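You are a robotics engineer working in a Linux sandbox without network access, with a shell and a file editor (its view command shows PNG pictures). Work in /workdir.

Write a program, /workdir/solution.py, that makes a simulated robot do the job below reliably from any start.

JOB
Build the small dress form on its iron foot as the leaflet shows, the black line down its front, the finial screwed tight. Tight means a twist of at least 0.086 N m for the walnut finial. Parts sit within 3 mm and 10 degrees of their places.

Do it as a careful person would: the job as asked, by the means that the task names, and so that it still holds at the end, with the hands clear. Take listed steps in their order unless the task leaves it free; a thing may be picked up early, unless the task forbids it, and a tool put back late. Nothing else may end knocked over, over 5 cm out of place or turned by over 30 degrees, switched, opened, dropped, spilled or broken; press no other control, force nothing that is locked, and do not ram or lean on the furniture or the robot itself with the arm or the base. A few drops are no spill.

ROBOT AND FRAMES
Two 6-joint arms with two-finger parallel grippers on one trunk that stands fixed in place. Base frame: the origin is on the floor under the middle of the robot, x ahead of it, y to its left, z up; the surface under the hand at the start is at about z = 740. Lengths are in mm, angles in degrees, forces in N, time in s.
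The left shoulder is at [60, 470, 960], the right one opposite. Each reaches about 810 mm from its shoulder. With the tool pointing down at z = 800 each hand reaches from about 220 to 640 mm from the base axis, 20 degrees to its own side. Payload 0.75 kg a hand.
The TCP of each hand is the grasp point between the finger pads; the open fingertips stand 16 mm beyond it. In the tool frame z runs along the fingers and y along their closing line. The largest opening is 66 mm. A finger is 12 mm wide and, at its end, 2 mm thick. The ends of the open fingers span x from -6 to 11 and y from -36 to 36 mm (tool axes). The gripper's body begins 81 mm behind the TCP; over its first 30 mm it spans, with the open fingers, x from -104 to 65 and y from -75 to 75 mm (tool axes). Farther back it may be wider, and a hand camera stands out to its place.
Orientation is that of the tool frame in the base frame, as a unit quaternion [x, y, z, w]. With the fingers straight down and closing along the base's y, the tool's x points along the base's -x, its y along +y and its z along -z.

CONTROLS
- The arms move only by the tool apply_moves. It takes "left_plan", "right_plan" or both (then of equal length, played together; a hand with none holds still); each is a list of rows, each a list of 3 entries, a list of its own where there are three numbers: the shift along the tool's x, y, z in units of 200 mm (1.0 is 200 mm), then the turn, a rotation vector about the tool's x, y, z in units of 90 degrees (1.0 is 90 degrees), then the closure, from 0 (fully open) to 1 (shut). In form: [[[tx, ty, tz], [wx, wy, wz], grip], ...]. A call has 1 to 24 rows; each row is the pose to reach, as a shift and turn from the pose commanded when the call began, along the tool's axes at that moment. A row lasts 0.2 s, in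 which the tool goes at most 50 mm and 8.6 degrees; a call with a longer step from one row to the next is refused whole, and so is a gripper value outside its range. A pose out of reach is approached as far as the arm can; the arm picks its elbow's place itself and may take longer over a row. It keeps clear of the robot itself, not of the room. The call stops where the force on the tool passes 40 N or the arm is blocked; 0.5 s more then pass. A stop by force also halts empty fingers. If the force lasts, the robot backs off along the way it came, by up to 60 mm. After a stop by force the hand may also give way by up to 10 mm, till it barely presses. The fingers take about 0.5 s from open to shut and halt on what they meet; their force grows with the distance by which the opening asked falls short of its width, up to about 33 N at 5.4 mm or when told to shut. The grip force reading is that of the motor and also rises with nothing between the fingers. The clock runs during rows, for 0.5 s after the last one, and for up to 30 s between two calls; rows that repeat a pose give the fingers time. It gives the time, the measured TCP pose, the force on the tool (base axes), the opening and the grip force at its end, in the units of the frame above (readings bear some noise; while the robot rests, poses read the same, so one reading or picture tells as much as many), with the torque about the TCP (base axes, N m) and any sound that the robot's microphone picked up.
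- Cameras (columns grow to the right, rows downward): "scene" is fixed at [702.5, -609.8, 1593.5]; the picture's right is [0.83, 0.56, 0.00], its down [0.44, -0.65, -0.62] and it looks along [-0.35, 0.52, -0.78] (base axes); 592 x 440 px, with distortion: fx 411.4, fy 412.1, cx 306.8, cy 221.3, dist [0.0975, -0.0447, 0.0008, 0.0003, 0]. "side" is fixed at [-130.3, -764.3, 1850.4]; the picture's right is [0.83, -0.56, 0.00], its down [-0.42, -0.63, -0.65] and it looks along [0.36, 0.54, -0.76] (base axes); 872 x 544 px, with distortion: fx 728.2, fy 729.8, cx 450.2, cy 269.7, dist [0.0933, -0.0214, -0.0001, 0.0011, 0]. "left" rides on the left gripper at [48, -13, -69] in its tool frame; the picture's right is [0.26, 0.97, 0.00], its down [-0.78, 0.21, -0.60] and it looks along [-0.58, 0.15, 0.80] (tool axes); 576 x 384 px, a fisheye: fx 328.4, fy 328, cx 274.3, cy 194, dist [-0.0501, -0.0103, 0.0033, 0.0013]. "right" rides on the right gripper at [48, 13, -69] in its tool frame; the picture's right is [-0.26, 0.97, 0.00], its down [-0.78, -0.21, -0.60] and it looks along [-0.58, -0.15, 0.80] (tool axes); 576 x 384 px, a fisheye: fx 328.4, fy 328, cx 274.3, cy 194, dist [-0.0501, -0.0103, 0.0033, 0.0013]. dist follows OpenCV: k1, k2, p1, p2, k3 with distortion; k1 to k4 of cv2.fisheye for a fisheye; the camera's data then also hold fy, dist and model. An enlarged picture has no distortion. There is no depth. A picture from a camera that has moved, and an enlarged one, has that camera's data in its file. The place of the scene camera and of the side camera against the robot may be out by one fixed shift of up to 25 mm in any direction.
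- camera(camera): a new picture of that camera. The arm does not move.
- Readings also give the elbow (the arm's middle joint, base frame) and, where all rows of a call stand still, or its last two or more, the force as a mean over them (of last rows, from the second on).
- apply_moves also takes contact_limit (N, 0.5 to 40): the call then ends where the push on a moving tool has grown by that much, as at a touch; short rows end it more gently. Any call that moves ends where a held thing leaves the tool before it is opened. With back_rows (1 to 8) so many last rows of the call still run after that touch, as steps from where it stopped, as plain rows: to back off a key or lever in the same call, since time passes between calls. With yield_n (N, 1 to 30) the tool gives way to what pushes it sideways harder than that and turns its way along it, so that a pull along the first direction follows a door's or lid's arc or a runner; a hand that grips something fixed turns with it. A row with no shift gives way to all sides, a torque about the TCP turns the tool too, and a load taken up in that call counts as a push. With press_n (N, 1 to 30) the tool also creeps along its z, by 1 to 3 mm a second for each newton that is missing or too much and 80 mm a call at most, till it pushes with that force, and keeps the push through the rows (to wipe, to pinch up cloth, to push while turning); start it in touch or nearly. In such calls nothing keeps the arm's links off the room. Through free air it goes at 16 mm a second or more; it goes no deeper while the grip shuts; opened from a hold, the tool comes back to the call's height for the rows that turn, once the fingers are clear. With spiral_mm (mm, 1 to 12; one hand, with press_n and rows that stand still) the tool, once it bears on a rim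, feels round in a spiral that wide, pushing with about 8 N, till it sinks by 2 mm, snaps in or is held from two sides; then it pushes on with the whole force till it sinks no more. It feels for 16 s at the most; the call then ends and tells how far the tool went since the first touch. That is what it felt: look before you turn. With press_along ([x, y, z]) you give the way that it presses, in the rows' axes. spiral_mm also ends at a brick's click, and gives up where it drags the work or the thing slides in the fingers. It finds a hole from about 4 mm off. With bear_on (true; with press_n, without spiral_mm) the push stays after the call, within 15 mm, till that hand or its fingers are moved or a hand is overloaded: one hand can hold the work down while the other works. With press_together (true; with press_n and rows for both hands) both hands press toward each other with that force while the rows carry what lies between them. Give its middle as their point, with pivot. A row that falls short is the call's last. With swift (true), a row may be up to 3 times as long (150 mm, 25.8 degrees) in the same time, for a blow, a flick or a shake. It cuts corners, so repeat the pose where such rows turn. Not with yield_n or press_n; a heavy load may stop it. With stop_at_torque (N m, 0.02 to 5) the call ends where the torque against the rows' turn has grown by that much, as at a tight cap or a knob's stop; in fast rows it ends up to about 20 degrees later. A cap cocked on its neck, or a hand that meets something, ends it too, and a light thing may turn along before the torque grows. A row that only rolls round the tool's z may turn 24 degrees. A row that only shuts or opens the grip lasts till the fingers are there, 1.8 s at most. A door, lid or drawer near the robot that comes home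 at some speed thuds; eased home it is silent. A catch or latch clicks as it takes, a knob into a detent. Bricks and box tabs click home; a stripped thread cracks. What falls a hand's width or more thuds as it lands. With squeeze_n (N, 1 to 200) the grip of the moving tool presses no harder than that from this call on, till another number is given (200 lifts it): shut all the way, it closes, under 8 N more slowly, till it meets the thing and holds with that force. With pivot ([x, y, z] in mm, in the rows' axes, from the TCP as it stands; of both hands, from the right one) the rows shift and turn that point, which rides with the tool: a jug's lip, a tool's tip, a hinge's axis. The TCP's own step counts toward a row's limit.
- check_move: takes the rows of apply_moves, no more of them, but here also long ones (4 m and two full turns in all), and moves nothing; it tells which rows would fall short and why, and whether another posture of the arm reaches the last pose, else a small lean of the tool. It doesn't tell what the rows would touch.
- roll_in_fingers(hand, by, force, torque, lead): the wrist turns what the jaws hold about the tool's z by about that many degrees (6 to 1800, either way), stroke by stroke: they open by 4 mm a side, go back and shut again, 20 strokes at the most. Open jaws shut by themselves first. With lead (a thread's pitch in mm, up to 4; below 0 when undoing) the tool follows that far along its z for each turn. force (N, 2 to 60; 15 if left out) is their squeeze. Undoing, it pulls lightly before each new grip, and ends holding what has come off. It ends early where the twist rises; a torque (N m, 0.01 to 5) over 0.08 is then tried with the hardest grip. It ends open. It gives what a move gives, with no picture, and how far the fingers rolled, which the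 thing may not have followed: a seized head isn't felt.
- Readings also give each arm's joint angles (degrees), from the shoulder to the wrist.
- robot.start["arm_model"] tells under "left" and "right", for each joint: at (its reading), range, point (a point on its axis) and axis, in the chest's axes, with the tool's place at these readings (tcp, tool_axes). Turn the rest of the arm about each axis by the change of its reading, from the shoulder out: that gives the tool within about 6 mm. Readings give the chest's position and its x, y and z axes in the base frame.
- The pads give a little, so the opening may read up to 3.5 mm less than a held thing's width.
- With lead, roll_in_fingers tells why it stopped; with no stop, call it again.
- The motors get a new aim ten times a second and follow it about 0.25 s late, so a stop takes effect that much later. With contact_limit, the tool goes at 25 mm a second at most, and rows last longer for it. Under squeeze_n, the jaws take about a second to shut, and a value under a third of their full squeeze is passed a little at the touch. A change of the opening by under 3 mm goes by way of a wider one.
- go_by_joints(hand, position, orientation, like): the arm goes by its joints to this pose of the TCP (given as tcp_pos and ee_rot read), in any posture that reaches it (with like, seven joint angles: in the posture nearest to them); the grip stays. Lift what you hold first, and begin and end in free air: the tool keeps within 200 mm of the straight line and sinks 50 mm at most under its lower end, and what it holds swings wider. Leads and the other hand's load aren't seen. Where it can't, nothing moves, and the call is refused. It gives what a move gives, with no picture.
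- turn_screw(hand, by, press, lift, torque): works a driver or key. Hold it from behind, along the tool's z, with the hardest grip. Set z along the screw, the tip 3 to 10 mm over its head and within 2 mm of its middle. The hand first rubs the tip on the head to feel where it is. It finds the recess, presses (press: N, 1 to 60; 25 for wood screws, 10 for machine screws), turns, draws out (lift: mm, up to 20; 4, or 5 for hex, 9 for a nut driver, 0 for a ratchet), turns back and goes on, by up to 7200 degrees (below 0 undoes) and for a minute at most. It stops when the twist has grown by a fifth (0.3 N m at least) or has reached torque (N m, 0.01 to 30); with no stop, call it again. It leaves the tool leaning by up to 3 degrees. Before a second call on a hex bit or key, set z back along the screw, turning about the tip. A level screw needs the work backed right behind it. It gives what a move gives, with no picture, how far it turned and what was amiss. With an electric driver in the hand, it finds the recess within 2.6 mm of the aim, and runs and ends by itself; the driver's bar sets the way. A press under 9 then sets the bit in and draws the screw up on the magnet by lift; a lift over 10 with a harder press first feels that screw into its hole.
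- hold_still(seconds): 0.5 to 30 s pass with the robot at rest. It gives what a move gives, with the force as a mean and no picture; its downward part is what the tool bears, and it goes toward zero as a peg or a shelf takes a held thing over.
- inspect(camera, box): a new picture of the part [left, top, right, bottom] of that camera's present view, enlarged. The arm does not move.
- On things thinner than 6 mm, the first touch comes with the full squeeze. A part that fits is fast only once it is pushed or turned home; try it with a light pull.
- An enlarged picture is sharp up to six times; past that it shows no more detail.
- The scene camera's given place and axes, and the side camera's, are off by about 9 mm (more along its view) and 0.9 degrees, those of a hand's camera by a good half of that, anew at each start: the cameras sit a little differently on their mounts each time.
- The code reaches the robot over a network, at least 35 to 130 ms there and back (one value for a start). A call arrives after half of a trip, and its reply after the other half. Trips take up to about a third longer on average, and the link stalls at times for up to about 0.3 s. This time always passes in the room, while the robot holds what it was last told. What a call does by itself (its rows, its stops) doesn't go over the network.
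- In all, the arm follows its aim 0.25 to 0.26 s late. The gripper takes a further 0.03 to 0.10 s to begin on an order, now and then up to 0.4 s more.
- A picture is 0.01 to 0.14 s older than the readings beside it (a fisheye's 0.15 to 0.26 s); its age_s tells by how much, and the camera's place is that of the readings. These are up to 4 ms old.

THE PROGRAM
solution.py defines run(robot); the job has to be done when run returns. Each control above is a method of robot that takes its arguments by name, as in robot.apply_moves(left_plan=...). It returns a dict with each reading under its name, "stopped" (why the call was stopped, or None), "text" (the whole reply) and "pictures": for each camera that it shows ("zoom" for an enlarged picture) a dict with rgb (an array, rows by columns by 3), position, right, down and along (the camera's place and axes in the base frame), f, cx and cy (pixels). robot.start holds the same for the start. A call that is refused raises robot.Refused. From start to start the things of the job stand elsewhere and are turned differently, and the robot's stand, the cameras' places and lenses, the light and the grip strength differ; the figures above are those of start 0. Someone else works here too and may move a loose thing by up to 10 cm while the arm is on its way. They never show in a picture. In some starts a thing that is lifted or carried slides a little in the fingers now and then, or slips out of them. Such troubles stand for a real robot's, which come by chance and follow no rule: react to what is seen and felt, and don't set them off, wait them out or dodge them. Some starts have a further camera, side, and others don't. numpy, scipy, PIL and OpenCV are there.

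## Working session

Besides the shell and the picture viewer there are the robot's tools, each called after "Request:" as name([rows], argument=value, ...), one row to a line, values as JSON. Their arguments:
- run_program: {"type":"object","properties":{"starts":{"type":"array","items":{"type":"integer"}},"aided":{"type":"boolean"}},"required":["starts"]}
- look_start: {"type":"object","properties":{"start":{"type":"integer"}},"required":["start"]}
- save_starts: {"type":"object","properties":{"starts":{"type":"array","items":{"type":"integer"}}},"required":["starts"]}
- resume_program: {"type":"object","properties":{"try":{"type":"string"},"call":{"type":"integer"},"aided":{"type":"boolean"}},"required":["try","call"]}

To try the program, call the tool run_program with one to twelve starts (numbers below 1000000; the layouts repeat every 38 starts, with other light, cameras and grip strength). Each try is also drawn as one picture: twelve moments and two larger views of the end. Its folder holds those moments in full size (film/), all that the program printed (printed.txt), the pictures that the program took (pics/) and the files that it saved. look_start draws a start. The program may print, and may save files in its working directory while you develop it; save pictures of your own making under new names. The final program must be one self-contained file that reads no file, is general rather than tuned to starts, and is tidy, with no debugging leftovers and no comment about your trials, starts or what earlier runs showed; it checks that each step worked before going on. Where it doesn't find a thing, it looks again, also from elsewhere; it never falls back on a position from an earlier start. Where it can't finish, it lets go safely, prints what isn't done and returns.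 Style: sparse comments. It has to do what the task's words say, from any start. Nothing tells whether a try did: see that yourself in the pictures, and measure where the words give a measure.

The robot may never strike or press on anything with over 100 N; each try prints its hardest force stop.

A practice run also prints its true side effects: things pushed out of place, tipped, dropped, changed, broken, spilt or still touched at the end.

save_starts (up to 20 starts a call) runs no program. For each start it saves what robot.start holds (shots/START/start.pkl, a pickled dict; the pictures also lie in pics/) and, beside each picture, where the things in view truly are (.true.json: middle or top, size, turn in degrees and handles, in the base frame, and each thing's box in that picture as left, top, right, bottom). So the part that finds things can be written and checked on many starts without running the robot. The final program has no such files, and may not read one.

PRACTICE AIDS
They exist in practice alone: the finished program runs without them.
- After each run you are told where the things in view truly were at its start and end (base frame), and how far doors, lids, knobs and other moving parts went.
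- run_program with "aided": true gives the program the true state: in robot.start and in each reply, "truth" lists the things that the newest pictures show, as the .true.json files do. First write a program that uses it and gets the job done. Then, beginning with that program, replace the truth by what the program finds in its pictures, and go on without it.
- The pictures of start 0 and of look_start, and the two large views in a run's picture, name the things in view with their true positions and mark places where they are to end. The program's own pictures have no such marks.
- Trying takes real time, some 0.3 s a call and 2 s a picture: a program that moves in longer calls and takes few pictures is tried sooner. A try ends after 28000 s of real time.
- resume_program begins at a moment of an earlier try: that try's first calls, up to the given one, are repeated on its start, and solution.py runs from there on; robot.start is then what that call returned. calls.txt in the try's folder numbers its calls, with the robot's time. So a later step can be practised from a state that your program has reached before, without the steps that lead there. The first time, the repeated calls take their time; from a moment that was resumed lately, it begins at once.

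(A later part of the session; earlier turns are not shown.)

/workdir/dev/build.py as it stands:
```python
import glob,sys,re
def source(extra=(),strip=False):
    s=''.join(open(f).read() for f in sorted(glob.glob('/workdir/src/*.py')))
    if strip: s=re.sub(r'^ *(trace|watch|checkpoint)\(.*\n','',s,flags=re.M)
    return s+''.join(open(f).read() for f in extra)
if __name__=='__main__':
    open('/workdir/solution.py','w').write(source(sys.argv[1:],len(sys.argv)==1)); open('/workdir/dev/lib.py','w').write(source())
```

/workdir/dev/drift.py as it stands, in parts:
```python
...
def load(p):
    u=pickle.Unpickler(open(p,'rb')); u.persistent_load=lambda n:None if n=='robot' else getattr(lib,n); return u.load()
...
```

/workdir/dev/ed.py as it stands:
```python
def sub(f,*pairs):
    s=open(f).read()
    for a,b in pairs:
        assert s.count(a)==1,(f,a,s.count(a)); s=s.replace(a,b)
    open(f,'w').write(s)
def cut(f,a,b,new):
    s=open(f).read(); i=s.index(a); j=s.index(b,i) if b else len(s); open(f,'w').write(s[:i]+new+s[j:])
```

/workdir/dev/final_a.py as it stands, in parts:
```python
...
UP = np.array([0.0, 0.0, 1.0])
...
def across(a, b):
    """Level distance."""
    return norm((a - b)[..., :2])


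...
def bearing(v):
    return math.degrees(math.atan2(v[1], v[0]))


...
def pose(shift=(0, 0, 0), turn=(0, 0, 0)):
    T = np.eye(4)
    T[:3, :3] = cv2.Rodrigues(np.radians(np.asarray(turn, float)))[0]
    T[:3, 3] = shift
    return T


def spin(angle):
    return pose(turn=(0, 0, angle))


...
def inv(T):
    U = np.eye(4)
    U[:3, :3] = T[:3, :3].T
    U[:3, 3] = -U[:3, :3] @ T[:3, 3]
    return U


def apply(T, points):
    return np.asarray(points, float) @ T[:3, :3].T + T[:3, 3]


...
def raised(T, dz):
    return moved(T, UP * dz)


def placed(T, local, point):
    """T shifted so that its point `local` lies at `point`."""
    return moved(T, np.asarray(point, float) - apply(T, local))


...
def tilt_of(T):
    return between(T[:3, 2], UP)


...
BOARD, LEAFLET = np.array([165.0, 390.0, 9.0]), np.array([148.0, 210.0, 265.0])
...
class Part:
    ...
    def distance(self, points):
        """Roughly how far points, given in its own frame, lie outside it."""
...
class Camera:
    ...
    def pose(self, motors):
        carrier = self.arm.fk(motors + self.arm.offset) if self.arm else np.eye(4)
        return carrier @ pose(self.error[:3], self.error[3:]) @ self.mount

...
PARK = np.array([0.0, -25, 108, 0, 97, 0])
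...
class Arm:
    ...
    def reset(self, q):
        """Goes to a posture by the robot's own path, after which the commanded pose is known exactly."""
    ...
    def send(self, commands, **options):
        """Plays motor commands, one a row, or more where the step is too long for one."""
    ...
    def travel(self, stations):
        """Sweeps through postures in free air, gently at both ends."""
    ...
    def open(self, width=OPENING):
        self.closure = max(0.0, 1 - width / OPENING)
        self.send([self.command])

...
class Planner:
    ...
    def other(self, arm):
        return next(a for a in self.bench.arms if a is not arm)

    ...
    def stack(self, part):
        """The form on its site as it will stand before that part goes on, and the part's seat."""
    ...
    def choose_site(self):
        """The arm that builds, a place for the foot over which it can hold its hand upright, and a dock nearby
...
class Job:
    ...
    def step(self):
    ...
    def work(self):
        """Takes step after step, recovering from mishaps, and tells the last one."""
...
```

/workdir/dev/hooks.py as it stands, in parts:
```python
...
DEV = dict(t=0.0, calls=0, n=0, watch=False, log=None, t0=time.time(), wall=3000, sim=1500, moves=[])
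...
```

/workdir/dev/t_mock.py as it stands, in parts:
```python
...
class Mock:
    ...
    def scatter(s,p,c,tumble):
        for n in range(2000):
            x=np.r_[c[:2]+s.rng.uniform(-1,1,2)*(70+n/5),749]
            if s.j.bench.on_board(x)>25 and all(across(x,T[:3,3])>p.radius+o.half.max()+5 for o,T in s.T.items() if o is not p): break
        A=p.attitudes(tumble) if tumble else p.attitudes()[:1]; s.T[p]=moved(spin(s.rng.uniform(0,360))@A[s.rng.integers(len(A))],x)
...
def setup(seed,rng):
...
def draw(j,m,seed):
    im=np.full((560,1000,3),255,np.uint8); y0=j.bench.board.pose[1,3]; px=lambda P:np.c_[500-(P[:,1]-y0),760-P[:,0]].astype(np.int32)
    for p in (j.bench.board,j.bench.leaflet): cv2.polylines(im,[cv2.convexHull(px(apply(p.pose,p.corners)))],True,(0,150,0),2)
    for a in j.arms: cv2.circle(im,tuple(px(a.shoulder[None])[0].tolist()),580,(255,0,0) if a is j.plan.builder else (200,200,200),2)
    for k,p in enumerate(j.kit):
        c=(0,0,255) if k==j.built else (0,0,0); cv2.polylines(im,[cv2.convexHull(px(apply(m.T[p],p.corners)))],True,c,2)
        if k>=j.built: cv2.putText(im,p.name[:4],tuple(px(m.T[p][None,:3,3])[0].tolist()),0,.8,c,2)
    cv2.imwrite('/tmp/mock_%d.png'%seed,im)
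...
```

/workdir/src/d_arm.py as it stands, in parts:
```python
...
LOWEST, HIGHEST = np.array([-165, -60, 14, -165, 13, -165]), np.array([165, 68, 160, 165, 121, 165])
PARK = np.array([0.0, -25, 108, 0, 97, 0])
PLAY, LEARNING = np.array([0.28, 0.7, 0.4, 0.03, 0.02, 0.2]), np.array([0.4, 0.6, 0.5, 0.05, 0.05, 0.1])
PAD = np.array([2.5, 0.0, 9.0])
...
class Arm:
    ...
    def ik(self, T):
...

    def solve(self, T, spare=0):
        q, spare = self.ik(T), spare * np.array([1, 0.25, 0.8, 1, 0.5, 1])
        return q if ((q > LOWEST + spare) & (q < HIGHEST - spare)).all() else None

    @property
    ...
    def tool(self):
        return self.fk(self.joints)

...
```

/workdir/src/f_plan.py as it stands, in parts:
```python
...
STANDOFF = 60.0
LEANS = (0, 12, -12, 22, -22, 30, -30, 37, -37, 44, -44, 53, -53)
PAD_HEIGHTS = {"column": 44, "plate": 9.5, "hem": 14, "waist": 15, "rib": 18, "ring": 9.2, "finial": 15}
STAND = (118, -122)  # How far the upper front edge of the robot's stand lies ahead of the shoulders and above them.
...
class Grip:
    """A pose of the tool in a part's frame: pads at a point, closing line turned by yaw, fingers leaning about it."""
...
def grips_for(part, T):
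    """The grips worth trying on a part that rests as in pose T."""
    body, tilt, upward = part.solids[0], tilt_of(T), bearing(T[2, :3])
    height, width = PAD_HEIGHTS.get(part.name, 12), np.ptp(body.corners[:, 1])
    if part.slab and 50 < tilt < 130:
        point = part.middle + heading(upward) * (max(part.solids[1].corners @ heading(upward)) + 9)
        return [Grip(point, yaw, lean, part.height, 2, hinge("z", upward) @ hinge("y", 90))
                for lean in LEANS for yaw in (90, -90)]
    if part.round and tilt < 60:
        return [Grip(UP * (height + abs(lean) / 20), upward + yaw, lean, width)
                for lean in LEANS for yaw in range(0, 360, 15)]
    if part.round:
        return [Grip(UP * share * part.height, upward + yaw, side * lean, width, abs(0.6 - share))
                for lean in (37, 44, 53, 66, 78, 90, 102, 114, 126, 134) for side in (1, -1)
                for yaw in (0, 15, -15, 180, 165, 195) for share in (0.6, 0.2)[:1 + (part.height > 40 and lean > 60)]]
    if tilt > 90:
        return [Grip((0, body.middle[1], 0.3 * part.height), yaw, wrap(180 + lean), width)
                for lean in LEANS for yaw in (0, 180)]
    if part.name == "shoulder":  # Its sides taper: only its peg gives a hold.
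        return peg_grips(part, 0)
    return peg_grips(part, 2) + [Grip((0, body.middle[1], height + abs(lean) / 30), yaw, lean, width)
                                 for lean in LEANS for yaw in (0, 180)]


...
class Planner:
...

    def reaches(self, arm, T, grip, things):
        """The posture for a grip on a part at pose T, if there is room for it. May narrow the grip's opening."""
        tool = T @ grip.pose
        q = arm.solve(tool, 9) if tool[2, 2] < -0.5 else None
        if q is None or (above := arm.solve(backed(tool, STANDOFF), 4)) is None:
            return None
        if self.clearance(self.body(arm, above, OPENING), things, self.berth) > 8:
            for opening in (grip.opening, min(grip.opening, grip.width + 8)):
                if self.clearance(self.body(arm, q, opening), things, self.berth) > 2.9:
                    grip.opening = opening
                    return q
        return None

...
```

View /tmp/m.png

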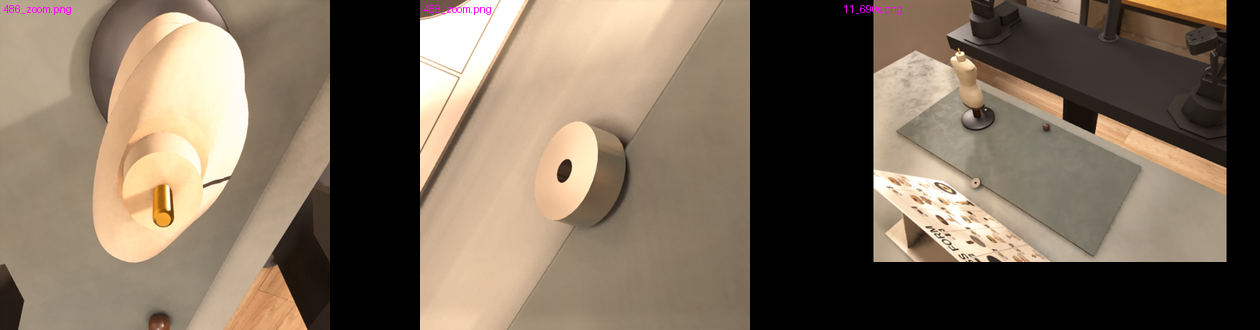

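```bash
cd /workdir && cat dev/t_mock.py; cat dev/t_cover.py; ls runs/025_start90/state | head -40; ls shots | tr '\n' ' '
```

```text
import sys; sys.path.insert(0,'/workdir/dev')
from t_plan import *
import traceback,types
V='-v' in sys.argv; SLIP=float(os.environ.get('SLIP',0)); SHUF='-r' in sys.argv
class Mock:
    Refused=KeyError
    def __init__(s,j,rng):
        s.j,s.rng,s.t=j,rng,0; s.T={p:p.pose for p in j.kit}; s.a={a.side:dict(arm=a,q=PARK.copy(),m=PARK.copy(),w=66.,held=None) for a in j.arms}; s.notes=[]; s.turned=0
    def reply(s,stop=None):
        r={'stopped':stop,'text':'','time':s.t}
        for k,a in s.a.items():
            T=a['arm'].fk(a['m'])
            if a['held']: T=raised(T,max(0,s.floor(a['held'][0],T@a['held'][1])))
            v=np.radians(turn_of(T)); r[k+'_tcp_pos']=T[:3,3]; r[k+'_ee_rot']=[*(unit(v)*math.sin(norm(v)/2)),math.cos(norm(v)/2)]; r[k+'_width']=a['w']; r[k+'_wrist_torque']=[0,0,.03+np.clip((s.turned-2100)*.004,0,.2)]
        return r
    def floor(s,p,T):
        k=s.j.kit.index(p); lo=s.j.kit[k-1]
        if k and across(T[:3,3],s.T[lo][:3,3])<6: return s.T[lo][2,3]+lo.height-T[2,3]
        return (749 if s.j.bench.on_board(T[:3,3])>-16 else 740)-apply(T,p.corners)[:,2].min()
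    def snap(s,p,T):
        lo=s.T[s.j.kit[s.j.kit.index(p)-1]]
        return moved(T,(lo-T)[:3,3]*[1,1,0]) if T[2,3]>760 and tilt_of(T)<5 else T
    def scatter(s,p,c,tumble):
        for n in range(2000):
            x=np.r_[c[:2]+s.rng.uniform(-1,1,2)*(70+n/5),749]
            if s.j.bench.on_board(x)>25 and all(across(x,T[:3,3])>p.radius+o.half.max()+5 for o,T in s.T.items() if o is not p): break
        A=p.attitudes(tumble) if tumble else p.attitudes()[:1]; s.T[p]=moved(spin(s.rng.uniform(0,360))@A[s.rng.integers(len(A))],x)
    def apply_moves(s,**k):
        side=[x for x in k if x.endswith('_plan')][0][:-5]; rows=k[side+'_plan']; a=s.a[side]; T0=P=a['arm'].fk(a['q']); assert len(rows)<=24; stop=None
        for t,w,g in rows:
            T=T0@pose(np.array(t)*200,np.array(w)*90); d,r=gap(P,T); assert norm(d)<50 and (norm(r)<8.6 or norm(d)<.01 and norm(r)<24),(d,r); P=T
            q=a['arm'].ik(T); a['m']=a['m'].clip(q-PLAY,q+PLAY)
        while a['held'] and a['held'][0].name!='foot' and 0.1<s.floor(a['held'][0],a['arm'].fk(a['m'])@a['held'][1])<25: a['m']=a['m']-[0,.02,0,0,0,0]
        a['q']=a['arm'].ik(T); T=a['arm'].fk(a['m']); s.t+=.2*len(rows)+.7; want=66*(1-g)
        if a['held']:
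            p,G=a['held']; s.turned+=(p.name=='finial' and a['arm'].load is None)*rows[-1][1][2]*90; U=T@G; U=placed(levelled(U),UP*25,apply(U,UP*25)*[1,1,0]+UP*774) if p.name=='foot' else U; U=s.T[p]=raised(U,max(0,s.floor(p,U)))
            if want>a['w']: a['held']=None; U=levelled(U) if tilt_of(U)<(74 if p.slab else 25) else moved(U,0,unit(np.cross(UP,U[:3,2]))*(90-tilt_of(U))*(tilt_of(U)<85)); s.T[p]=s.snap(p,raised(U,s.floor(p,U))); a['w']=want
            elif s.floor(p,U)<-20 and s.rng.random()<SLIP:
                a['held']=None; a['w']=0; stop='dropped'; s.scatter(p,U[:3,3],s.rng.random()<.6); s.notes.append('drop:%s/%d'%(p.name,tilt_of(s.T[p])))
            elif s.floor(p,U)<-20 and s.rng.random()<SLIP: a['held']=p,pose(s.rng.normal(0,2,3)*[1,0,1],(0,s.rng.normal(0,6),0))@G
        else:
            if g==1 and a['w']>1:
                for p,U in s.T.items():
                    if p.distance(apply(inv(U)@T,[PAD+[0,0,5]]))[0]<3: a['held']=p,inv(T)@U; want=26
            a['w']=want
        return s.reply(stop)
    def go_by_joints(s,hand,position,orientation,like):
        *x,w=orientation; a=s.a[hand]; a['q']=a['arm'].ik(pose(position,unit(np.array(x))*2*math.degrees(math.atan2(norm(np.array(x)),w)))); a['m']=a['q']; return s.reply()
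def setup(seed,rng):
    j=world(seed%20)
    if SHUF:
        loose=[p for p in j.kit[1:] if tilt_of(p.pose)<1]
        for grp in ([p for p in loose if p.round],[p for p in loose if not p.round]):
            for p,x in zip(grp,rng.permutation([p.pose[:3,3] for p in grp])): p.pose=pose(x,(0,0,rng.uniform(0,360)))
    m=Mock(j,rng); j.robot=m
    for a in j.arms: a.robot=m; a.reset(PARK); a.camera.take=lambda *a:None
    def look(camera,part,T,radius=14,*a,**k):
        U=m.T[part]
        if not part.keyed: U=U@spin(-yaw_of(inv(T)@U))
        m.T[part]=U
        for a in m.a.values():
            if a['held'] and a['held'][0] is part and not part.keyed and part.name!='finial': a['held']=part,inv(a['arm'].tool)@U
        return None,(types.SimpleNamespace(pose=U,quality=.9,share=1,afloat=0) if norm(gap(T,U)[0])<radius+6 and norm(gap(T,U)[1])<40 else None)
    def hunt(parts,near=None):
        if near is not None: j.hover_view(near)
        for p in parts: p.pose=m.T[p]
    j.look_at,j.hunt,j.survey=look,hunt,lambda:None; j.bench.note=lambda v,p,f:setattr(p,'pose',f.pose)
    j.bench.spot=lambda v,p,*a,**k:types.SimpleNamespace(pose=m.T.get(p,m.T[j.kit[10]]),quality=.9,share=1,afloat=0); lib.Fit=lambda v,p,T,d:types.SimpleNamespace(pose=T,quality=.9)
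    def trace(*a):
        if V: print('%.0f'%m.t,*a)
        if a[0]=='TROUBLE' and 'dropped' not in str(a[1]): m.notes.append(str(a[1])[:48])
    lib.trace=trace; lib.watch=lib.checkpoint=lib._looked=lambda *a:None
    return j,m
def trial(seed):
    rng=np.random.default_rng(seed); j,m=setup(seed,rng)
    if SLIP: p=j.kit[rng.integers(1,13)]; m.scatter(p,p.centre,False)
    try: j.work()
    except Exception: print(traceback.format_exc()[-700:])
    print(seed,'built',j.built,j.tight,'t %.0f'%m.t,'; '.join(dict.fromkeys(m.notes)),flush=True)
    if not j.tight: draw(j,m,seed)
def draw(j,m,seed):
    im=np.full((560,1000,3),255,np.uint8); y0=j.bench.board.pose[1,3]; px=lambda P:np.c_[500-(P[:,1]-y0),760-P[:,0]].astype(np.int32)
    for p in (j.bench.board,j.bench.leaflet): cv2.polylines(im,[cv2.convexHull(px(apply(p.pose,p.corners)))],True,(0,150,0),2)
    for a in j.arms: cv2.circle(im,tuple(px(a.shoulder[None])[0].tolist()),580,(255,0,0) if a is j.plan.builder else (200,200,200),2)
    for k,p in enumerate(j.kit):
        c=(0,0,255) if k==j.built else (0,0,0); cv2.polylines(im,[cv2.convexHull(px(apply(m.T[p],p.corners)))],True,c,2)
        if k>=j.built: cv2.putText(im,p.name[:4],tuple(px(m.T[p][None,:3,3])[0].tolist()),0,.8,c,2)
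    cv2.imwrite('/tmp/mock_%d.png'%seed,im)
if __name__=='__main__':
  for x in sys.argv[1:]:
    if x[0]!='-': trial(int(x))
import sys; sys.path.insert(0,'/workdir/dev')
from t_mock import *
import t_mock,time
def case(seed,tumble):
    rng=np.random.default_rng(seed); j,m=setup(seed,rng); pl,b=j.plan,j.bench; pl.choose_site(); k=int(rng.integers(1,13)); p=j.kit[k]
    for o,T in pl.stack(p)[0]: o.pose=m.T[o]=T
    j.built=k; j.measured=j.centred=True
    for o in j.kit[k+1:]:
        if across(o.centre,pl.site[:3,3])<125:
            while across(m.T[o][:3,3],pl.site[:3,3])<140: m.scatter(o,m.T[o][:3,3],False)
            o.pose=m.T[o]
    while 1:
        x=apply(b.board.pose,rng.uniform(-1,1,3)*[160,400,0]) if rng.random()<.6 else pl.site[:3,3]+heading(rng.uniform(0,360))*rng.uniform(60,130)
        A=p.attitudes(True) if tumble else p.attitudes()[:1]; T=moved(spin(rng.uniform(0,360))@A[rng.integers(len(A))],x)
        if all(o.distance(apply(inv(U)@T,p.corners)).min()>0 and across(U[:3,3],x)>o.half.min() for o,U in m.T.items() if o is not p): break
    p.pose=m.T[p]=T=raised(T,m.floor(p,T)); step=j.step
    def st():
        step(); j.tight=j.built>k
    j.step=st; j.screw=lambda a:None; lib.MOST_SETBACKS=6; lib.MOST_STEPS=14; t=time.time()
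    try: j.work()
    except Exception: m.notes.append(traceback.format_exc()[-300:])
    ok=j.built>k
    if not ok: draw(j,m,seed); print(seed,p.name,'tilt %d'%tilt_of(T),'site %d'%across(x,pl.site[:3,3]),'reach',[int(across(x,a.shoulder)) for a in (pl.builder,pl.other(pl.builder))],'; '.join(dict.fromkeys(m.notes))[:300],flush=True)
    return ok
if __name__=='__main__':
    a,b,t=map(int,sys.argv[1:4]); print('ok',sum(case(s,t) for s in range(a,b)),'of',b-a)
0000_step.pkl
0042_step.pkl
0053_step.pkl
0058_step.pkl
0082_step.pkl
0103_step.pkl
0117_step.pkl
0140_step.pkl
0156_step.pkl
0158_step.pkl
0180_step.pkl
0196_step.pkl
0218_step.pkl
0241_step.pkl
0256_step.pkl
0277_step.pkl
0286_step.pkl
0288_step.pkl
0290_step.pkl
0294_step.pkl
0314_step.pkl
0328_step.pkl
0350_step.pkl
0366_step.pkl
0404_step.pkl
0427_step.pkl
0 1 10 11 12 13 14 15 16 17 18 19 2 3 38 39 4 41 42 43 44 45 46 47 48 49 5 50 51 52 53 54 55 56 57 6 7 76 8 9 
```

```bash
cd /workdir && cat dev/t_plan.py | head -40; cat > dev/t_edge.py <<'EOF'
import sys; sys.path.insert(0,'/workdir/dev')
from t_mock import *
import t_mock,time,io,contextlib
def settle(b,p,rng,far):
    side=0 if far else rng.choice(4,p=[.35,.35,.15,.15])
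    n=np.array([[1,0,0],[-1,0,0],[0,1,0],[0,-1,0.]])[side]; t=np.cross(UP,n)
    e=apply(b.board.pose,n*BOARD+t*BOARD*rng.uniform(-1,1))
    if far: e=apply(b.board.pose,[BOARD[0],rng.uniform(-70,70)-b.board.pose[1,3],0])
    n=b.board.pose[:3,:3]@n; t=np.cross(UP,n); d=rng.uniform(-5,22)
    T=pose(e+n*d,(0,0,rng.uniform(0,360)))
    if d<0: return T,side
    if (apply(T,p.corners)[apply(T,p.corners)[:,2]<e[2]+.1]-e).dot(n).min()>0: return raised(T,-9),side
    if not p.slab:
        U=spin(bearing(n)+rng.uniform(-90,90)+90)@pose(turn=(92,0,0)); U=placed(U,p.middle,e+n*(p.radius+rng.uniform(0,10)))
        return raised(U,740-apply(U,p.corners)[:,2].min()),side
    for a in np.arange(0,60,.5):
        U=pose(e)@pose(turn=t*a)@pose(-e)@T
        if apply(U,p.corners)[:,2].min()<740: return U,side
def case(seed,far,names):
    rng=np.random.default_rng(seed); j,m=setup(seed,rng); pl,b=j.plan,j.bench; pl.choose_site()
    k=int(rng.choice([i for i,p in enumerate(j.kit) if i and (not names or p.name in names)])); p=j.kit[k]
    for o,T in pl.stack(p)[0]: o.pose=m.T[o]=T
    j.built=k; j.measured=j.centred=True; j.axis=pl.site[:3,3]
    for o in j.kit[k+1:]:
        if across(o.centre,pl.site[:3,3])<125:
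            while across(m.T[o][:3,3],pl.site[:3,3])<140: m.scatter(o,m.T[o][:3,3],False)
            o.pose=m.T[o]
    while 1:
        T,side=settle(b,p,rng,far); x=T[:3,3]
        if all(o.distance(apply(inv(U)@T,p.corners)).min()>15 and across(U[:3,3],x)>o.half.min() for o,U in m.T.items() if o is not p): break
    p.pose=m.T[p]=T; step=j.step
    def st():
        step(); j.tight=j.built>k
    j.step=st; j.screw=lambda a:None; lib.MOST_SETBACKS=6; lib.MOST_STEPS=14
    try:
        with contextlib.redirect_stdout(sys.stdout if V else io.StringIO()): j.work()
    except Exception: m.notes.append(traceback.format_exc()[-300:])
    ok=j.built>k
    if not ok: draw(j,m,seed); print(seed,p.name,'side',side,'tilt %d'%tilt_of(T),x.round(),'site %d'%across(x,pl.site[:3,3]),'reach',[int(across(x,a.shoulder)) for a in (pl.builder,pl.other(pl.builder))],'; '.join(dict.fromkeys(m.notes))[:200],flush=True)
    return ok
if __name__=='__main__':
    a,b,t=map(int,sys.argv[1:4]); print('ok',sum(case(s,t,[x for x in sys.argv[4:] if x[0]!='-']) for s in range(a,b)),'of',b-a)
EOF
(timeout 500 python3 dev/t_edge.py 0 150 0 > /tmp/a.txt 2>&1 &  timeout 500 python3 dev/t_edge.py 1000 1100 1 > /tmp/b.txt 2>&1; wait); cat /tmp/a.txt /tmp/b.txt
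```

```text
import sys; sys.path.insert(0,'/workdir/dev')
from common import *
import lib
class R: pass
def world(st):
    r=R(); r.start=pickle.load(open(f'/workdir/shots/{st}/start.pkl','rb')); j=Job(r); b=j.bench; tr=truth(st)
    b.board.pose=pose((*tr['board']['centre'][:2],749),(0,0,tr['board']['yaw']+90)); b.leaflet.pose=b.board.pose@pose((228,-90 if st==10 else 0,-9))
    for p in b.kit:
        t=tr[p.name]; T=pose((0,0,0),(0,0,t['yaw'])); c=np.array(t['centre'])
        if t['tilt']>2:
            l=apply(inv(b.board.pose),c)[:2]; k=np.argmin(BOARD[:2]-abs(l)); out=b.board.pose[:3,k]*np.sign(l[k]); T=moved(T,0,np.cross(UP,out)*t['tilt'])
        T=placed(T,(p.corners.min(0)+p.corners.max(0))/2,c); p.pose=raised(T,(749 if t['tilt']<3 and b.on_board(c)>-6 else 740)-apply(T,p.corners)[:,2].min())
    for a in j.arms: a.motors=a.aim=PARK.copy()
    return j
def rows(arm,st):
    d=np.concatenate([np.linspace(a,b,15) for a,b in zip(st,st[1:])]); P=[arm.fk(q) for q in d]
    return sum(max(norm(s)/40,norm(t)/7.2) for s,t in map(gap,P,P[1:]))
def play(j):
    pl,b=j.plan,j.bench; out=[]; tot=[0]
    def go(arm,T):
        q=arm.solve(T) if T.ndim==2 else T
        if q is None: raise Trouble('unreachable')
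        st=pl.route(arm,q); tot[0]+=rows(arm,[arm.aim]+st); arm.aim=arm.motors=q
    def move(arm,p,g,T,up):
        o=pl.other(arm)
        if abs(o.aim-PARK).max()>1: go(o,PARK.copy())
        go(arm,backed(p.pose@g.pose,60)); t=p.pose@g.pose; arm.aim=arm.ik(moved(t,UP*35-heading(arm.aim[0])*6)); arm.load,arm.grip,arm.width=p,g.pose,g.width
        go(arm,raised(T,up)@g.pose); arm.load=None; p.pose=T; arm.aim=arm.motors=arm.ik(backed(T@g.pose,60))
    def carry(p,a,g,T): out.append('%s:%s%d%s'%(p.name[:3],a.side[0],g.lean,'P' if g.cost>1.9 else '')); move(a,p,g,T,30)
    j.carry=carry
    try:
      pl.choose_site(); out.append('%s %d,%d d%d'%(pl.builder.side[0],*pl.site[:2,3],norm(pl.site[:3,3]-b.kit[0].pose[:3,3])))
      for it in range(60):
        if j.built==13: break
        p=b.kit[j.built]
        if j.built==1 and (k:=pl.in_the_way()): p=k; out.append('!'); j.relocate(k,True); continue
        elif pl.foot_astray():
            out.append('foot%s'%pl.hauling_grip().lean); b.kit[0].pose=pl.site; continue
        elif g:=pl.mounting_grip(p,p.pose):
            S=j.seat()
5 shoulder side 0 tilt 9 [648. -61. 745.] site 260 reach [716, 792] no arm can bring the shoulder within reach
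17 shoulder side 0 tilt 16 [634.  44. 748.] site 263 reach [714, 770] no arm can bring the shoulder within reach
29 finial side 1 tilt 91 [279.  13. 753.] site 281 reach [507, 529] no arm can bring the finial within reach
49 column side 0 tilt 0 [648.  19. 740.] site 292 reach [741, 764] no arm can bring the column within reach
63 waist side 0 tilt 10 [644.  27. 745.] site 280 reach [733, 766] no arm can bring the waist within reach
86 finial side 0 tilt 91 [644. -80. 753.] site 245 reach [702, 802] no arm can bring the finial within reach
114 plate side 0 tilt 10 [623. -14. 747.] site 310 reach [742, 724] no arm can bring the plate within reach
137 waist side 0 tilt 12 [643. -58. 747.] site 342 reach [786, 713] no arm can bring the waist within reach
ok 142 of 150
1003 hip side 0 tilt 0 [621. -15. 749.] site 298 reach [741, 722] no arm can bring the hip within reach
1005 waist side 0 tilt 14 [634.  -1. 747.] site 287 reach [741, 742] no arm can bring the waist within reach
1006 rib side 0 tilt 15 [635.  24. 747.] site 315 reach [758, 727] no arm can bring the rib within reach
1007 column side 0 tilt 91 [650.   6. 755.] site 299 reach [750, 758] no arm can bring the column within reach
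1009 shoulder side 0 tilt 10 [637.  15. 747.] site 287 reach [734, 754] no arm can bring the shoulder within reach
1011 hip side 0 tilt 12 [627. -15. 747.] site 314 reach [726, 746] no arm can bring the hip within reach
1012 shoulder side 0 tilt 9 [640. -11. 746.] site 310 reach [739, 752] no arm can bring the shoulder within reach
1013 plate side 0 tilt 12 [637.   0. 747.] site 305 reach [744, 744] no arm can bring the plate within reach
1014 bust side 0 tilt 9 [631.  56. 746.] site 264 reach [705, 776] no arm can bring the bust within reach
1015 rib side 0 tilt 0 [625.  20. 749.] site 270 reach [721, 747] no arm can bring the rib within reach
1016 bust side 0 tilt 11 [637. -17. 747.] site 285 reach [732, 754] no arm can bring the bust within reach
1017 finial side 0 tilt 0 [640.  69. 740.] site 253 reach [704, 792] no arm can bring the finial within reach
1018 ring side 0 tilt 0 [629.  58. 740.] site 248 reach [702, 776] no arm can bring the ring within reach
1020 ring side 0 tilt 18 [640. -59. 745.] site 260 reach [710, 785] no arm can bring the ring within reach
1024 rib side 0 tilt 11 [646. -21. 745.] site 331 reach [764, 738] no arm can bring the rib within reach
1025 shoulder side 0 tilt 11 [648.  -1. 745.] site 298 reach [752, 753] no arm can bring the shoulder within reach
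1026 bust side 0 tilt 10 [643. -14. 746.] site 289 reach [740, 758] no arm can bring the bust within reach
1027 bust side 0 tilt 11 [633. -11. 746.] site 300 reach [748, 734] no arm can bring the bust within reach
1029 rib side 0 tilt 10 [647.  41. 745.] site 275 reach [727, 778] no arm can bring the rib within reach
1031 ring side 0 tilt 19 [630.  26. 745.] site 351 reach [755, 723] no arm can bring the ring within reach
1032 waist side 0 tilt 15 [626. -32. 748.] site 285 reach [715, 756] no arm can bring the waist within reach
1033 bust side 0 tilt 12 [638.  54. 747.] site 350 reach [780, 712] no arm can bring the bust within reach
1035 hem side 0 tilt 12 [639. -18. 747.] site 305 reach [756, 734] no arm can bring the hem within reach
1036 belly side 0 tilt 0 [622.   2. 749.] site 292 reach [734, 731] no arm can bring the belly within reach
1037 belly side 0 tilt 11 [637.  18. 748.] site 282 reach [732, 755] no arm can bring the belly within reach
1038 waist side 0 tilt 14 [619.  -9. 748.] site 288 reach [736, 724] no arm can bring the waist within reach
1040 hip side 0 tilt 14 [636.  20. 747.] site 310 reach [755, 730] no arm can bring the hip within reach
1042 neck side 0 tilt 91 [603. -41. 754.] site 236 reach [691, 744] no arm can bring the neck within reach
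1043 shoulder side 0 tilt 10 [641. -14. 746.] site 309 reach [756, 738] no arm can bring the shoulder within reach
1046 column side 0 tilt 91 [643.  22. 755.] site 317 reach [762, 735] no arm can bring the column within reach
1049 finial side 0 tilt 0 [642.  39. 740.] site 273 reach [724, 772] no arm can bring the finial within reach
1052 bust side 0 tilt 10 [636. -16. 746.] site 304 reach [733, 753] no arm can bring the bust within reach
1053 hip side 0 tilt 0 [623.   2. 749.] site 298 reach [734, 732] no arm can bring the hip within reach
1054 hip side 0 tilt 9 [624.  -3. 747.] site 302 reach [735, 732] no arm can bring the hip within reach
1055 waist side 0 tilt 14 [633.  12. 748.] site 281 reach [733, 748] no arm can bring the waist within reach
1056 shoulder side 0 tilt 15 [636.  -2. 746.] site 296 reach [742, 745] no arm can bring the shoulder within reach
1057 ring side 0 tilt 0 [630. -21. 749.] site 306 reach [752, 725] no arm can bring the ring within reach
1058 finial side 0 tilt 0 [630.   3. 740.] site 286 reach [736, 740] no arm can bring the finial within reach
1059 bust side 0 tilt 12 [633. -29. 747.] site 316 reach [759, 722] no arm can bring the bust within reach
1061 finial side 0 tilt 91 [593. -27. 753.] site 239 reach [692, 728] no arm can bring the finial within reach
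1063 waist side 0 tilt 14 [637. -41. 745.] site 328 reach [770, 718] no arm can bring the waist within reach
1065 finial side 0 tilt 0 [641.  48. 740.] site 329 reach [778, 717] no arm can bring the finial within reach
1066 finial side 0 tilt 91 [637. -74. 753.] site 243 reach [700, 793] no arm can bring the finial within reach
1067 column side 0 tilt 91 [641. -54. 755.] site 339 reach [782, 714] no arm can bring the column within reach
1070 plate side 0 tilt 8 [647.  52. 746.] site 456 reach [720, 785] no arm can bring the plate within reach
1071 shoulder side 0 tilt 10 [639. -34. 745.] site 306 reach [724, 768] no arm can bring the shoulder within reach
1072 neck side 0 tilt 91 [660.  58. 754.] site 377 reach [799, 727] no arm can bring the neck within reach
1073 waist side 0 tilt 11 [646. -38. 745.] site 282 reach [727, 775] no arm can bring the waist within reach
1075 ring side 0 tilt 33 [629. -52. 748.] site 321 reach [771, 705] no arm can bring the ring within reach
1076 waist side 0 tilt 17 [634.  51. 746.] site 339 reach [774, 710] no arm can bring the waist within reach
1077 shoulder side 0 tilt 10 [644. -34. 747.] site 325 reach [771, 729] no arm can bring the shoulder within reach
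1078 ring side 0 tilt 27 [620. -48. 747.] site 319 reach [762, 701] no arm can bring the ring within reach
1079 plate side 0 tilt 11 [636. -39. 746.] site 327 reach [768, 718] no arm can bring the plate within reach
1080 bust side 0 tilt 11 [639.  -1. 747.] site 297 reach [745, 746] no arm can bring the bust within reach
1083 rib side 0 tilt 12 [639. -19. 746.] site 311 reach [757, 733] no arm can bring the rib within reach
1086 shoulder side 0 tilt 12 [637. -25. 747.] site 277 reach [728, 760] no arm can bring the shoulder within reach
1087 waist side 0 tilt 13 [634. -36. 745.] site 320 reach [765, 719] no arm can bring the waist within reach
1089 hem side 0 tilt 13 [628.   4. 749.] site 290 reach [734, 739] no arm can bring the hem within reach
1090 hip side 0 tilt 10 [640. -23. 747.] site 522 reach [761, 732] no arm can bring the hip within reach
1092 finial side 0 tilt 0 [643. -17. 740.] site 306 reach [737, 759] no arm can bring the finial within reach
1093 ring side 0 tilt 21 [637.  37. 745.] site 336 reach [768, 721] no arm can bring the ring within reach
1095 column side 0 tilt 91 [643.  31. 755.] site 278 reach [729, 768] no arm can bring the column within reach
1096 rib side 0 tilt 11 [648. -33. 745.] site 280 reach [732, 773] no arm can bring the rib within reach
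1097 column side 0 tilt 91 [644.  65. 755.] site 258 reach [710, 792] no arm can bring the column within reach
1099 hem side 0 tilt 10 [636. -31. 746.] site 320 reach [763, 724] no arm can bring the hem within reach
ok 35 of 100
```

```bash
cd /workdir && python3 -c "
import pickle,numpy as np
for st in (0,5,43):
  s=pickle.load(open(f'shots/{st}/start.pkl','rb'))
  for side in ('left','right'):
    m=s['arm_model'][side]; print(m['range'], m['point'][1], s['chest position'])
"; grep -n "joint\|range" dev/kin.py | head; python3 - <<'EOF'
import pickle,glob,numpy as np
best=[]
for f in glob.glob('/workdir/runs/02[0-5]*/moves.pkl'):
    for m in pickle.load(open(f,'rb')):
        best.append((m['motors'][1],m['command'][1],f.split('/')[-2],m['who'][-4:]))
best.sort(key=lambda b:-b[0])
for b in best[:15]: print(b)
EOF
grep -h " cal " runs/025*/log.txt | cut -c1-100
```

```text
[[-175.0, 175.0], [-104.0, 70.0], [0.0, 0.0], [2.0, 178.0], [-175.0, 175.0], [-105.0, 126.0], [-175.0, 175.0]] [60.0, 470.0, 0.0] [0.1, 0.1, 960.0]
[[-175.0, 175.0], [-104.0, 70.0], [0.0, 0.0], [2.0, 178.0], [-175.0, 175.0], [-105.0, 126.0], [-175.0, 175.0]] [60.0, -470.0, 0.0] [0.1, 0.1, 960.0]
[[-175.0, 175.0], [-104.0, 70.0], [0.0, 0.0], [2.0, 178.0], [-175.0, 175.0], [-105.0, 126.0], [-175.0, 175.0]] [60.0, 470.0, 0.0] [0.1, 0.0, 960.0]
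[[-175.0, 175.0], [-104.0, 70.0], [0.0, 0.0], [2.0, 178.0], [-175.0, 175.0], [-105.0, 126.0], [-175.0, 175.0]] [60.0, -470.0, 0.0] [0.1, 0.0, 960.0]
[[-175.0, 175.0], [-104.0, 70.0], [0.0, 0.0], [2.0, 178.0], [-175.0, 175.0], [-105.0, 126.0], [-175.0, 175.0]] [60.0, 470.0, 0.0] [0.0, 0.2, 960.1]
[[-175.0, 175.0], [-104.0, 70.0], [0.0, 0.0], [2.0, 178.0], [-175.0, 175.0], [-105.0, 126.0], [-175.0, 175.0]] [60.0, -470.0, 0.0] [0.0, 0.2, 960.1]
14:    return np.array([sum(m*9.81e-3*np.cross(p-F[j][0],-UP)@F[j][1] for k,m,p in M if k>=j) for j in range(6)])
19:    Q=np.array([np.array(S[i]['read'][side+'_joint angles'])[[0,1,3,4,5,6]]*[sg,1,1,sg,1,sg] for i in I]); G=np.array([grav(q,sg) for q in Q])
(np.float64(69.26286905296229), np.float64(68.13484784778443), '020_start16', ['carry', 'put', 'release', 'open'])
(np.float64(69.19189013291891), np.float64(68.13484784778443), '020_start16', ['carry', 'put', 'glide', 'follow'])
(np.float64(68.19502591014268), np.float64(67.46087226464138), '024_start85', ['carry', 'put', 'release', 'open'])
(np.float64(68.16815610819677), np.float64(67.46087226464138), '024_start85', ['carry', 'put', 'glide', 'follow'])
(np.float64(67.676248986942), np.float64(67.20747272152435), '020_start16', ['carry', 'put', 'glide', 'follow'])
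(np.float64(67.6624932128992), np.float64(64.05638583893497), '024_start85', ['put', 'release', 'glide', 'follow'])
(np.float64(67.39647726636036), np.float64(64.05638583893497), '024_start85', ['carry', 'put', 'release', 'open'])
(np.float64(67.33051127158575), np.float64(67.14536027465128), '025_start95', ['carry', 'put', 'release', 'open'])
(np.float64(67.21673846029616), np.float64(67.14536027465128), '025_start95', ['carry', 'put', 'glide', 'follow'])
(np.float64(67.21432021357292), np.float64(66.39142672974688), '025_start92', ['carry', 'put', 'release', 'open'])
(np.float64(67.14383392093718), np.float64(65.81140139858702), '024_start82', ['carry', 'put', 'release', 'open'])
(np.float64(66.87790789456736), np.float64(66.71620700193876), '024_start85', ['carry', 'put', 'glide', 'follow'])
(np.float64(66.79040858871832), np.float64(66.07606342244114), '024_start83', ['pick', 'close_on', 'shut', 'open'])
(np.float64(66.7737108612783), np.float64(66.07606342244114), '024_start83', ['pick', 'close_on', 'glide', 'follow'])
(np.float64(66.6798144695918), np.float64(66.39142672974688), '025_start92', ['carry', 'put', 'glide', 'follow'])
  41.8 c26 cal left [-0.6  0.1 -0.1  1.9  0.  -5.6] [ 0.1  0.1  0.   0.1  0.3 -0. ] 740.0
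  41.8 c26 cal right [ 0.5 -0.1  0.1 -1.3 -0.2 -3.9] [ 0.   0.1  0.  -0.  -0.  -0. ] 740.0
  39.1 c24 cal left [ 1.1  0.  -0.1 -3.9 -1.1  0.8] [-0.  -0.  -0.  -0.3  0.   0. ] 739.4
  39.1 c24 cal right [ 0.3  0.3 -0.1 -1.8 -0.4  0.7] [ 0.1  0.   0.  -0.1  0.   0. ] 739.4
  40.2 c24 cal left [-1.9  0.2 -0.5  4.6  0.2  1.4] [-0.  -0.   0.1 -0.1  0.1  0. ] 741.2
  40.2 c24 cal right [ 0.3 -0.1  0.  -1.4  1.1  2.1] [0.1 0.1 0.1 0.  0.2 0. ] 741.2
  40.0 c25 cal left [ 1.9 -0.1 -0.2 -4.3  1.8  3.4] [ 0.1  0.  -0.  -0.2  0.3  0. ] 740.5
  40.0 c25 cal right [ 0.3 -0.1 -0.  -0.9  0.1 -0.5] [-0.   0.1  0.1  0.2 -0.2 -0. ] 740.5
  39.0 c24 cal left [-0.7  0.1 -0.5  1.3  1.2  5.9] [-0.  -0.   0.1 -0.1  0.   0. ] 741.6
  39.0 c24 cal right [ 0.1  0.2 -0.4 -2.   3.1 -0. ] [ 0.   0.1  0.   0.  -0.1 -0. ] 741.6
  40.1 c30 cal left [-0.2  0.   0.1  1.7  1.2 -1.4] [ 0.1 -0.   0.1  0.1  0.2 -0. ] 739.9
  40.1 c30 cal right [ 0.8  0.1 -0.1 -1.2 -0.4  0.6] [ 0.  -0.   0.   0.1 -0.1  0. ] 739.9
  41.5 c27 cal left [ 0.8 -0.3  0.3 -0.4  0.3 -1.2] [-0.1  0.  -0.  -0.3  0.2 -0. ] 741.0
  41.5 c27 cal right [ 0.2  0.1 -0.6  1.3 -1.2  4.8] [0.1 0.  0.  0.1 0.4 0. ] 741.0
  41.3 c25 cal left [-1.1  0.  -0.2  4.7  0.2 -2.3] [ 0.1 -0.1  0.1 -0.1  0.3 -0. ] 741.7
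  41.3 c25 cal right [ 0.3  0.  -0.4  0.3 -1.5  0.4] [-0.   0.1 -0.   0.  -0.1  0. ] 741.7
  42.7 c25 cal left [ 0.1  0.1 -0.4 -1.3 -1.5 -1.9] [ 0. -0.  0.  0.  0. -0.] 740.0
  42.7 c25 cal right [ 0.7  0.2  0.  -3.7 -0.5 -1.2] [ 0.1  0.   0.  -0.4 -0.  -0. ] 740.0
  42.4 c25 cal left [-0.2  0.3 -0.8  0.9  2.3  3.3] [ 0.1 -0.1  0.1 -0.1  0.4  0. ] 739.8
  42.4 c25 cal right [ 0.9  0.2  0.1 -2.4  0.2 -0.7] [ 0.2  0.   0.1 -0.1  0.2 -0. ] 739.8
  44.2 c26 cal left [ 0.3 -0.4  0.1 -2.  -1.1  5.2] [-0.1  0.1 -0.1 -0.3  0.4  0. ] 741.5
  44.2 c26 cal right [-0.9 -0.2 -0.1  0.6  1.9  0.1] [-0.1 -0.  -0.   0.1 -0.   0. ] 741.5
  41.4 c25 cal left [-0.2  0.  -0.   1.3  1.8  1.7] [ 0.   0.   0.  -0.   0.1  0. ] 740.5
  41.4 c25 cal right [ 0.4  0.1 -0.3 -0.3  1.  -0.7] [ 0.   0.1  0.   0.1 -0.  -0. ] 740.5
```

```bash
cd /workdir && cat > dev/x8.py <<'EOF'


def _main(robot):
    job = Job(robot)
    for a in job.arms:
        a.reset(PARK)
    arm = job.arms[1]
    arm.travel([np.array([20, 50, 40, 0, 20, 0.])])
    arm.travel([np.array([20, 64, 32, 0, 16, 0.])])
    for s in (66, 67, 68, 68.5, 69, 69.5, 70, 70.5, 71, 66):
        q = np.array([20, s, 30, 0, 14, 0.])
        try:
            r = arm.send([q, q])
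        except Trouble as t:
            print(t)
            r = DEV["last"]
        print(s, arm.motors.round(2), [l for l in r["text"].splitlines() if not l.startswith(("left", "right", "time", "chest"))][:2])
    for w in (12, 10, 8, 6, 4, 14):
        q = np.array([20, 66, 32, 0, w, 0.])
        r = arm.send([q, q])
        print(w, arm.motors.round(2), r["right_joint angles"], [l for l in r["text"].splitlines() if not l.startswith(("left", "right", "time", "chest"))][:2])


DEV["main"] = _main
EOF
python3 dev/build.py dev/hooks.py dev/x8.py
```

```text
(no output)
```

Request:
run_program(starts=[20], aided=true)

```text
start 20: the program ran to its end; ended at 25 s after 20 calls; force stops 0; side effects: none; picture: runs/027_start20/film.png
truly, at the start (base frame, mm): black iron foot middle [522.0, -10.0, 763.0], turned -90.0 degrees; walnut column middle [527.0, 306.0, 781.0], turned -21.0 degrees; walnut hem plate middle [610.0, 190.0, 760.0], turned 38.0 degrees; linen hem section middle [364.0, -320.0, 765.0], turned -90.0 degrees; linen hip section middle [464.0, 180.0, 765.0], turned -90.0 degrees; linen belly section middle [567.0, -261.0, 765.0], turned -143.0 degrees; linen waist section middle [410.0, 376.0, 765.0], turned 45.0 degrees; linen rib section middle [462.0, -413.0, 763.0], turned -165.0 degrees; linen bust section middle [364.0, 127.0, 765.0], turned 22.0 degrees; linen shoulder section middle [452.0, -152.0, 765.0], turned -4.0 degrees; linen neck middle [647.0, -99.0, 760.0], turned 118.0 degrees; silver neck ring middle [633.0, -19.0, 751.0], turned 12.0 degrees; walnut finial middle [333.0, 33.0, 761.0], turned -25.0 degrees; dress form work board middle [462.0, -10.0, 744.0], turned -90.0 degrees
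truly, at the end (base frame, mm): black iron foot middle [522.0, -10.0, 763.0], turned -90.0 degrees; walnut column middle [527.0, 306.0, 781.0], turned -21.0 degrees; walnut hem plate middle [610.0, 190.0, 760.0], turned 38.0 degrees; linen hem section middle [364.0, -320.0, 765.0], turned -90.0 degrees; linen hip section middle [464.0, 180.0, 765.0], turned -90.0 degrees; linen belly section middle [567.0, -261.0, 765.0], turned -143.0 degrees; linen waist section middle [410.0, 376.0, 765.0], turned 45.0 degrees; linen rib section middle [462.0, -413.0, 763.0], turned -165.0 degrees; linen bust section middle [364.0, 127.0, 765.0], turned 22.0 degrees; linen shoulder section middle [452.0, -152.0, 765.0], turned -4.0 degrees; linen neck middle [647.0, -99.0, 760.0], turned 118.0 degrees; silver neck ring middle [633.0, -19.0, 751.0], turned 12.0 degrees; walnut finial middle [333.0, 33.0, 761.0], turned -25.0 degrees; dress form leaflet middle [785.0, 97.0, 873.0], turned -92.0 degrees; checked neckerchief middle [842.0, -519.0, 761.0], its own corners [[814.0, -556.0, 741.0], [741.0, -470.0, 744.0], [815.0, -456.0, 765.0], [970.0, -607.0, 741.0]], 26% lying open; dress form work board middle [462.0, -10.0, 744.0], turned -90.0 degrees
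66 [19.8 67.2 29.9  0.4 15.  -0.5] []
67 [19.8 68.1 29.6  0.2 14.9 -0.1] []
68 [19.8 69.  29.8  0.  14.4  0.1] []
68.5 [19.8 69.9 29.6  0.4 15.2 -0.5] []
69 [19.8 70.  29.9 -1.2 14.7  0.9] []
69.5 [19.8 69.9 30.7  0.7 14.2 -0.7] []
70 [19.8 70.4 30.5  0.2 14.2 -0.1] []
70.5 [19.8 70.7 31.  -0.5 14.1  0.1] []
71 [19.8 70.7 31.1 -0.8 14.   0.5] []
66 [19.8 66.8 32.2  0.2 13.4 -0.4] []
12 [19.9 66.9 33.1 -0.8 12.1  0.7] [19.8, 66.8, 0.0, 33.3, -0.2, 11.9, 0.1] []
10 [19.9 66.9 33.4  1.8  9.8 -1.9] [19.8, 66.8, 0.0, 33.7, 1.8, 9.6, -1.9] []
8 [19.8 66.9 34.   3.1  7.7 -2.9] [19.8, 66.7, 0.0, 34.4, 2.8, 7.5, -2.7] []
6 [19.8 66.7 34.4  2.3  5.6 -2.6] [19.8, 66.7, 0.0, 34.5, 2.0, 5.5, -2.3] []
4 [19.8 66.7 34.6  4.7  3.3 -4.6] [19.8, 66.7, 0.0, 34.7, 2.7, 3.3, -2.7] []
14 [19.8 66.7 34.6 -1.1 12.7  0.8] [19.9, 66.7, 0.0, 34.6, -1.3, 12.8, 1.0] []
```

```bash
cd /workdir && python3 - <<'EOF'
import sys; sys.path.insert(0,'dev')
from ed import *
sub('src/d_arm.py',
('''    def solve(self, T, spare=0):
        q, spare = self.ik(T), spare * np.array([1, 0.25, 0.8, 1, 0.5, 1])
        return q if ((q > LOWEST + spare) & (q < HIGHEST - spare)).all() else None
''','''    def solve(self, T, spare=0, stretch=False):
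        q, spare = self.ik(T), spare * np.array([1, 0.25, 0.8, 1, 0.5, 1]) - stretch * STRETCH
        return q if ((q > LOWEST + spare) & (q < HIGHEST - spare)).all() else None
'''),
('''PARK = np.array([0.0, -25, 108, 0, 97, 0])
''','''PARK, STRETCH = np.array([0.0, -25, 108, 0, 97, 0]), np.array([0, 3.7, 0, 0, 3, 0])
'''))
sub('src/f_plan.py',
('''LEANS = (0, 12, -12, 22, -22, 30, -30, 37, -37, 44, -44, 53, -53)
''','''LEANS = [0] + [side * lean for lean in (12, 22, 30, 37, *range(41, 84, 3)) for side in (1, -1)]
'''),
('''        return [Grip(UP * (height + abs(lean) / 20), upward + yaw, lean, width)
''','''        return [Grip(UP * (height + min(abs(lean), 53) / 20), upward + yaw, lean, width)
'''),
('''    def reaches(self, arm, T, grip, things):
''','''    def reaches(self, arm, T, grip, things, stretch=False):
'''),
('''        q = arm.solve(tool, 9) if tool[2, 2] < -0.5 else None
''','''        q = arm.solve(tool, 9, stretch) if tool[2, 2] < -0.5 else None
'''))
EOF
grep -n "pickups\|reaches" src/*.py
```

```text
src/f_plan.py:210:    def reaches(self, arm, T, grip, things, stretch=False):
src/f_plan.py:223:    def pickups(self, arm, part, T, things, most=np.inf):
src/f_plan.py:231:                if self.reaches(arm, T, grip, things) is not None)
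src/f_plan.py:251:        for grip in itertools.islice(self.pickups(self.builder, part, T, self.later(part), 0), 6):
src/f_plan.py:310:            if self.reaches(self.builder, foot.pose, grip, []) is not None:
src/f_plan.py:332:        return any(any(self.pickups(arm, part, part.pose, things)) for arm in self.bench.arms)
src/f_plan.py:341:                grips = (grip for grip in self.pickups(arm, part, part.pose, things, most)
src/f_plan.py:346:                            any(g.slant < steepest for g in self.pickups(self.builder, part, T, things))):
src/f_plan.py:379:                if part.distance(apply(inv(T), others)).min() > 9 and self.reaches(arm, T, grip, things) is not None:
src/g_job.py:137:                and self.plan.reaches(arm, part.pose, grip, self.bench.standing(part)) is None:
```

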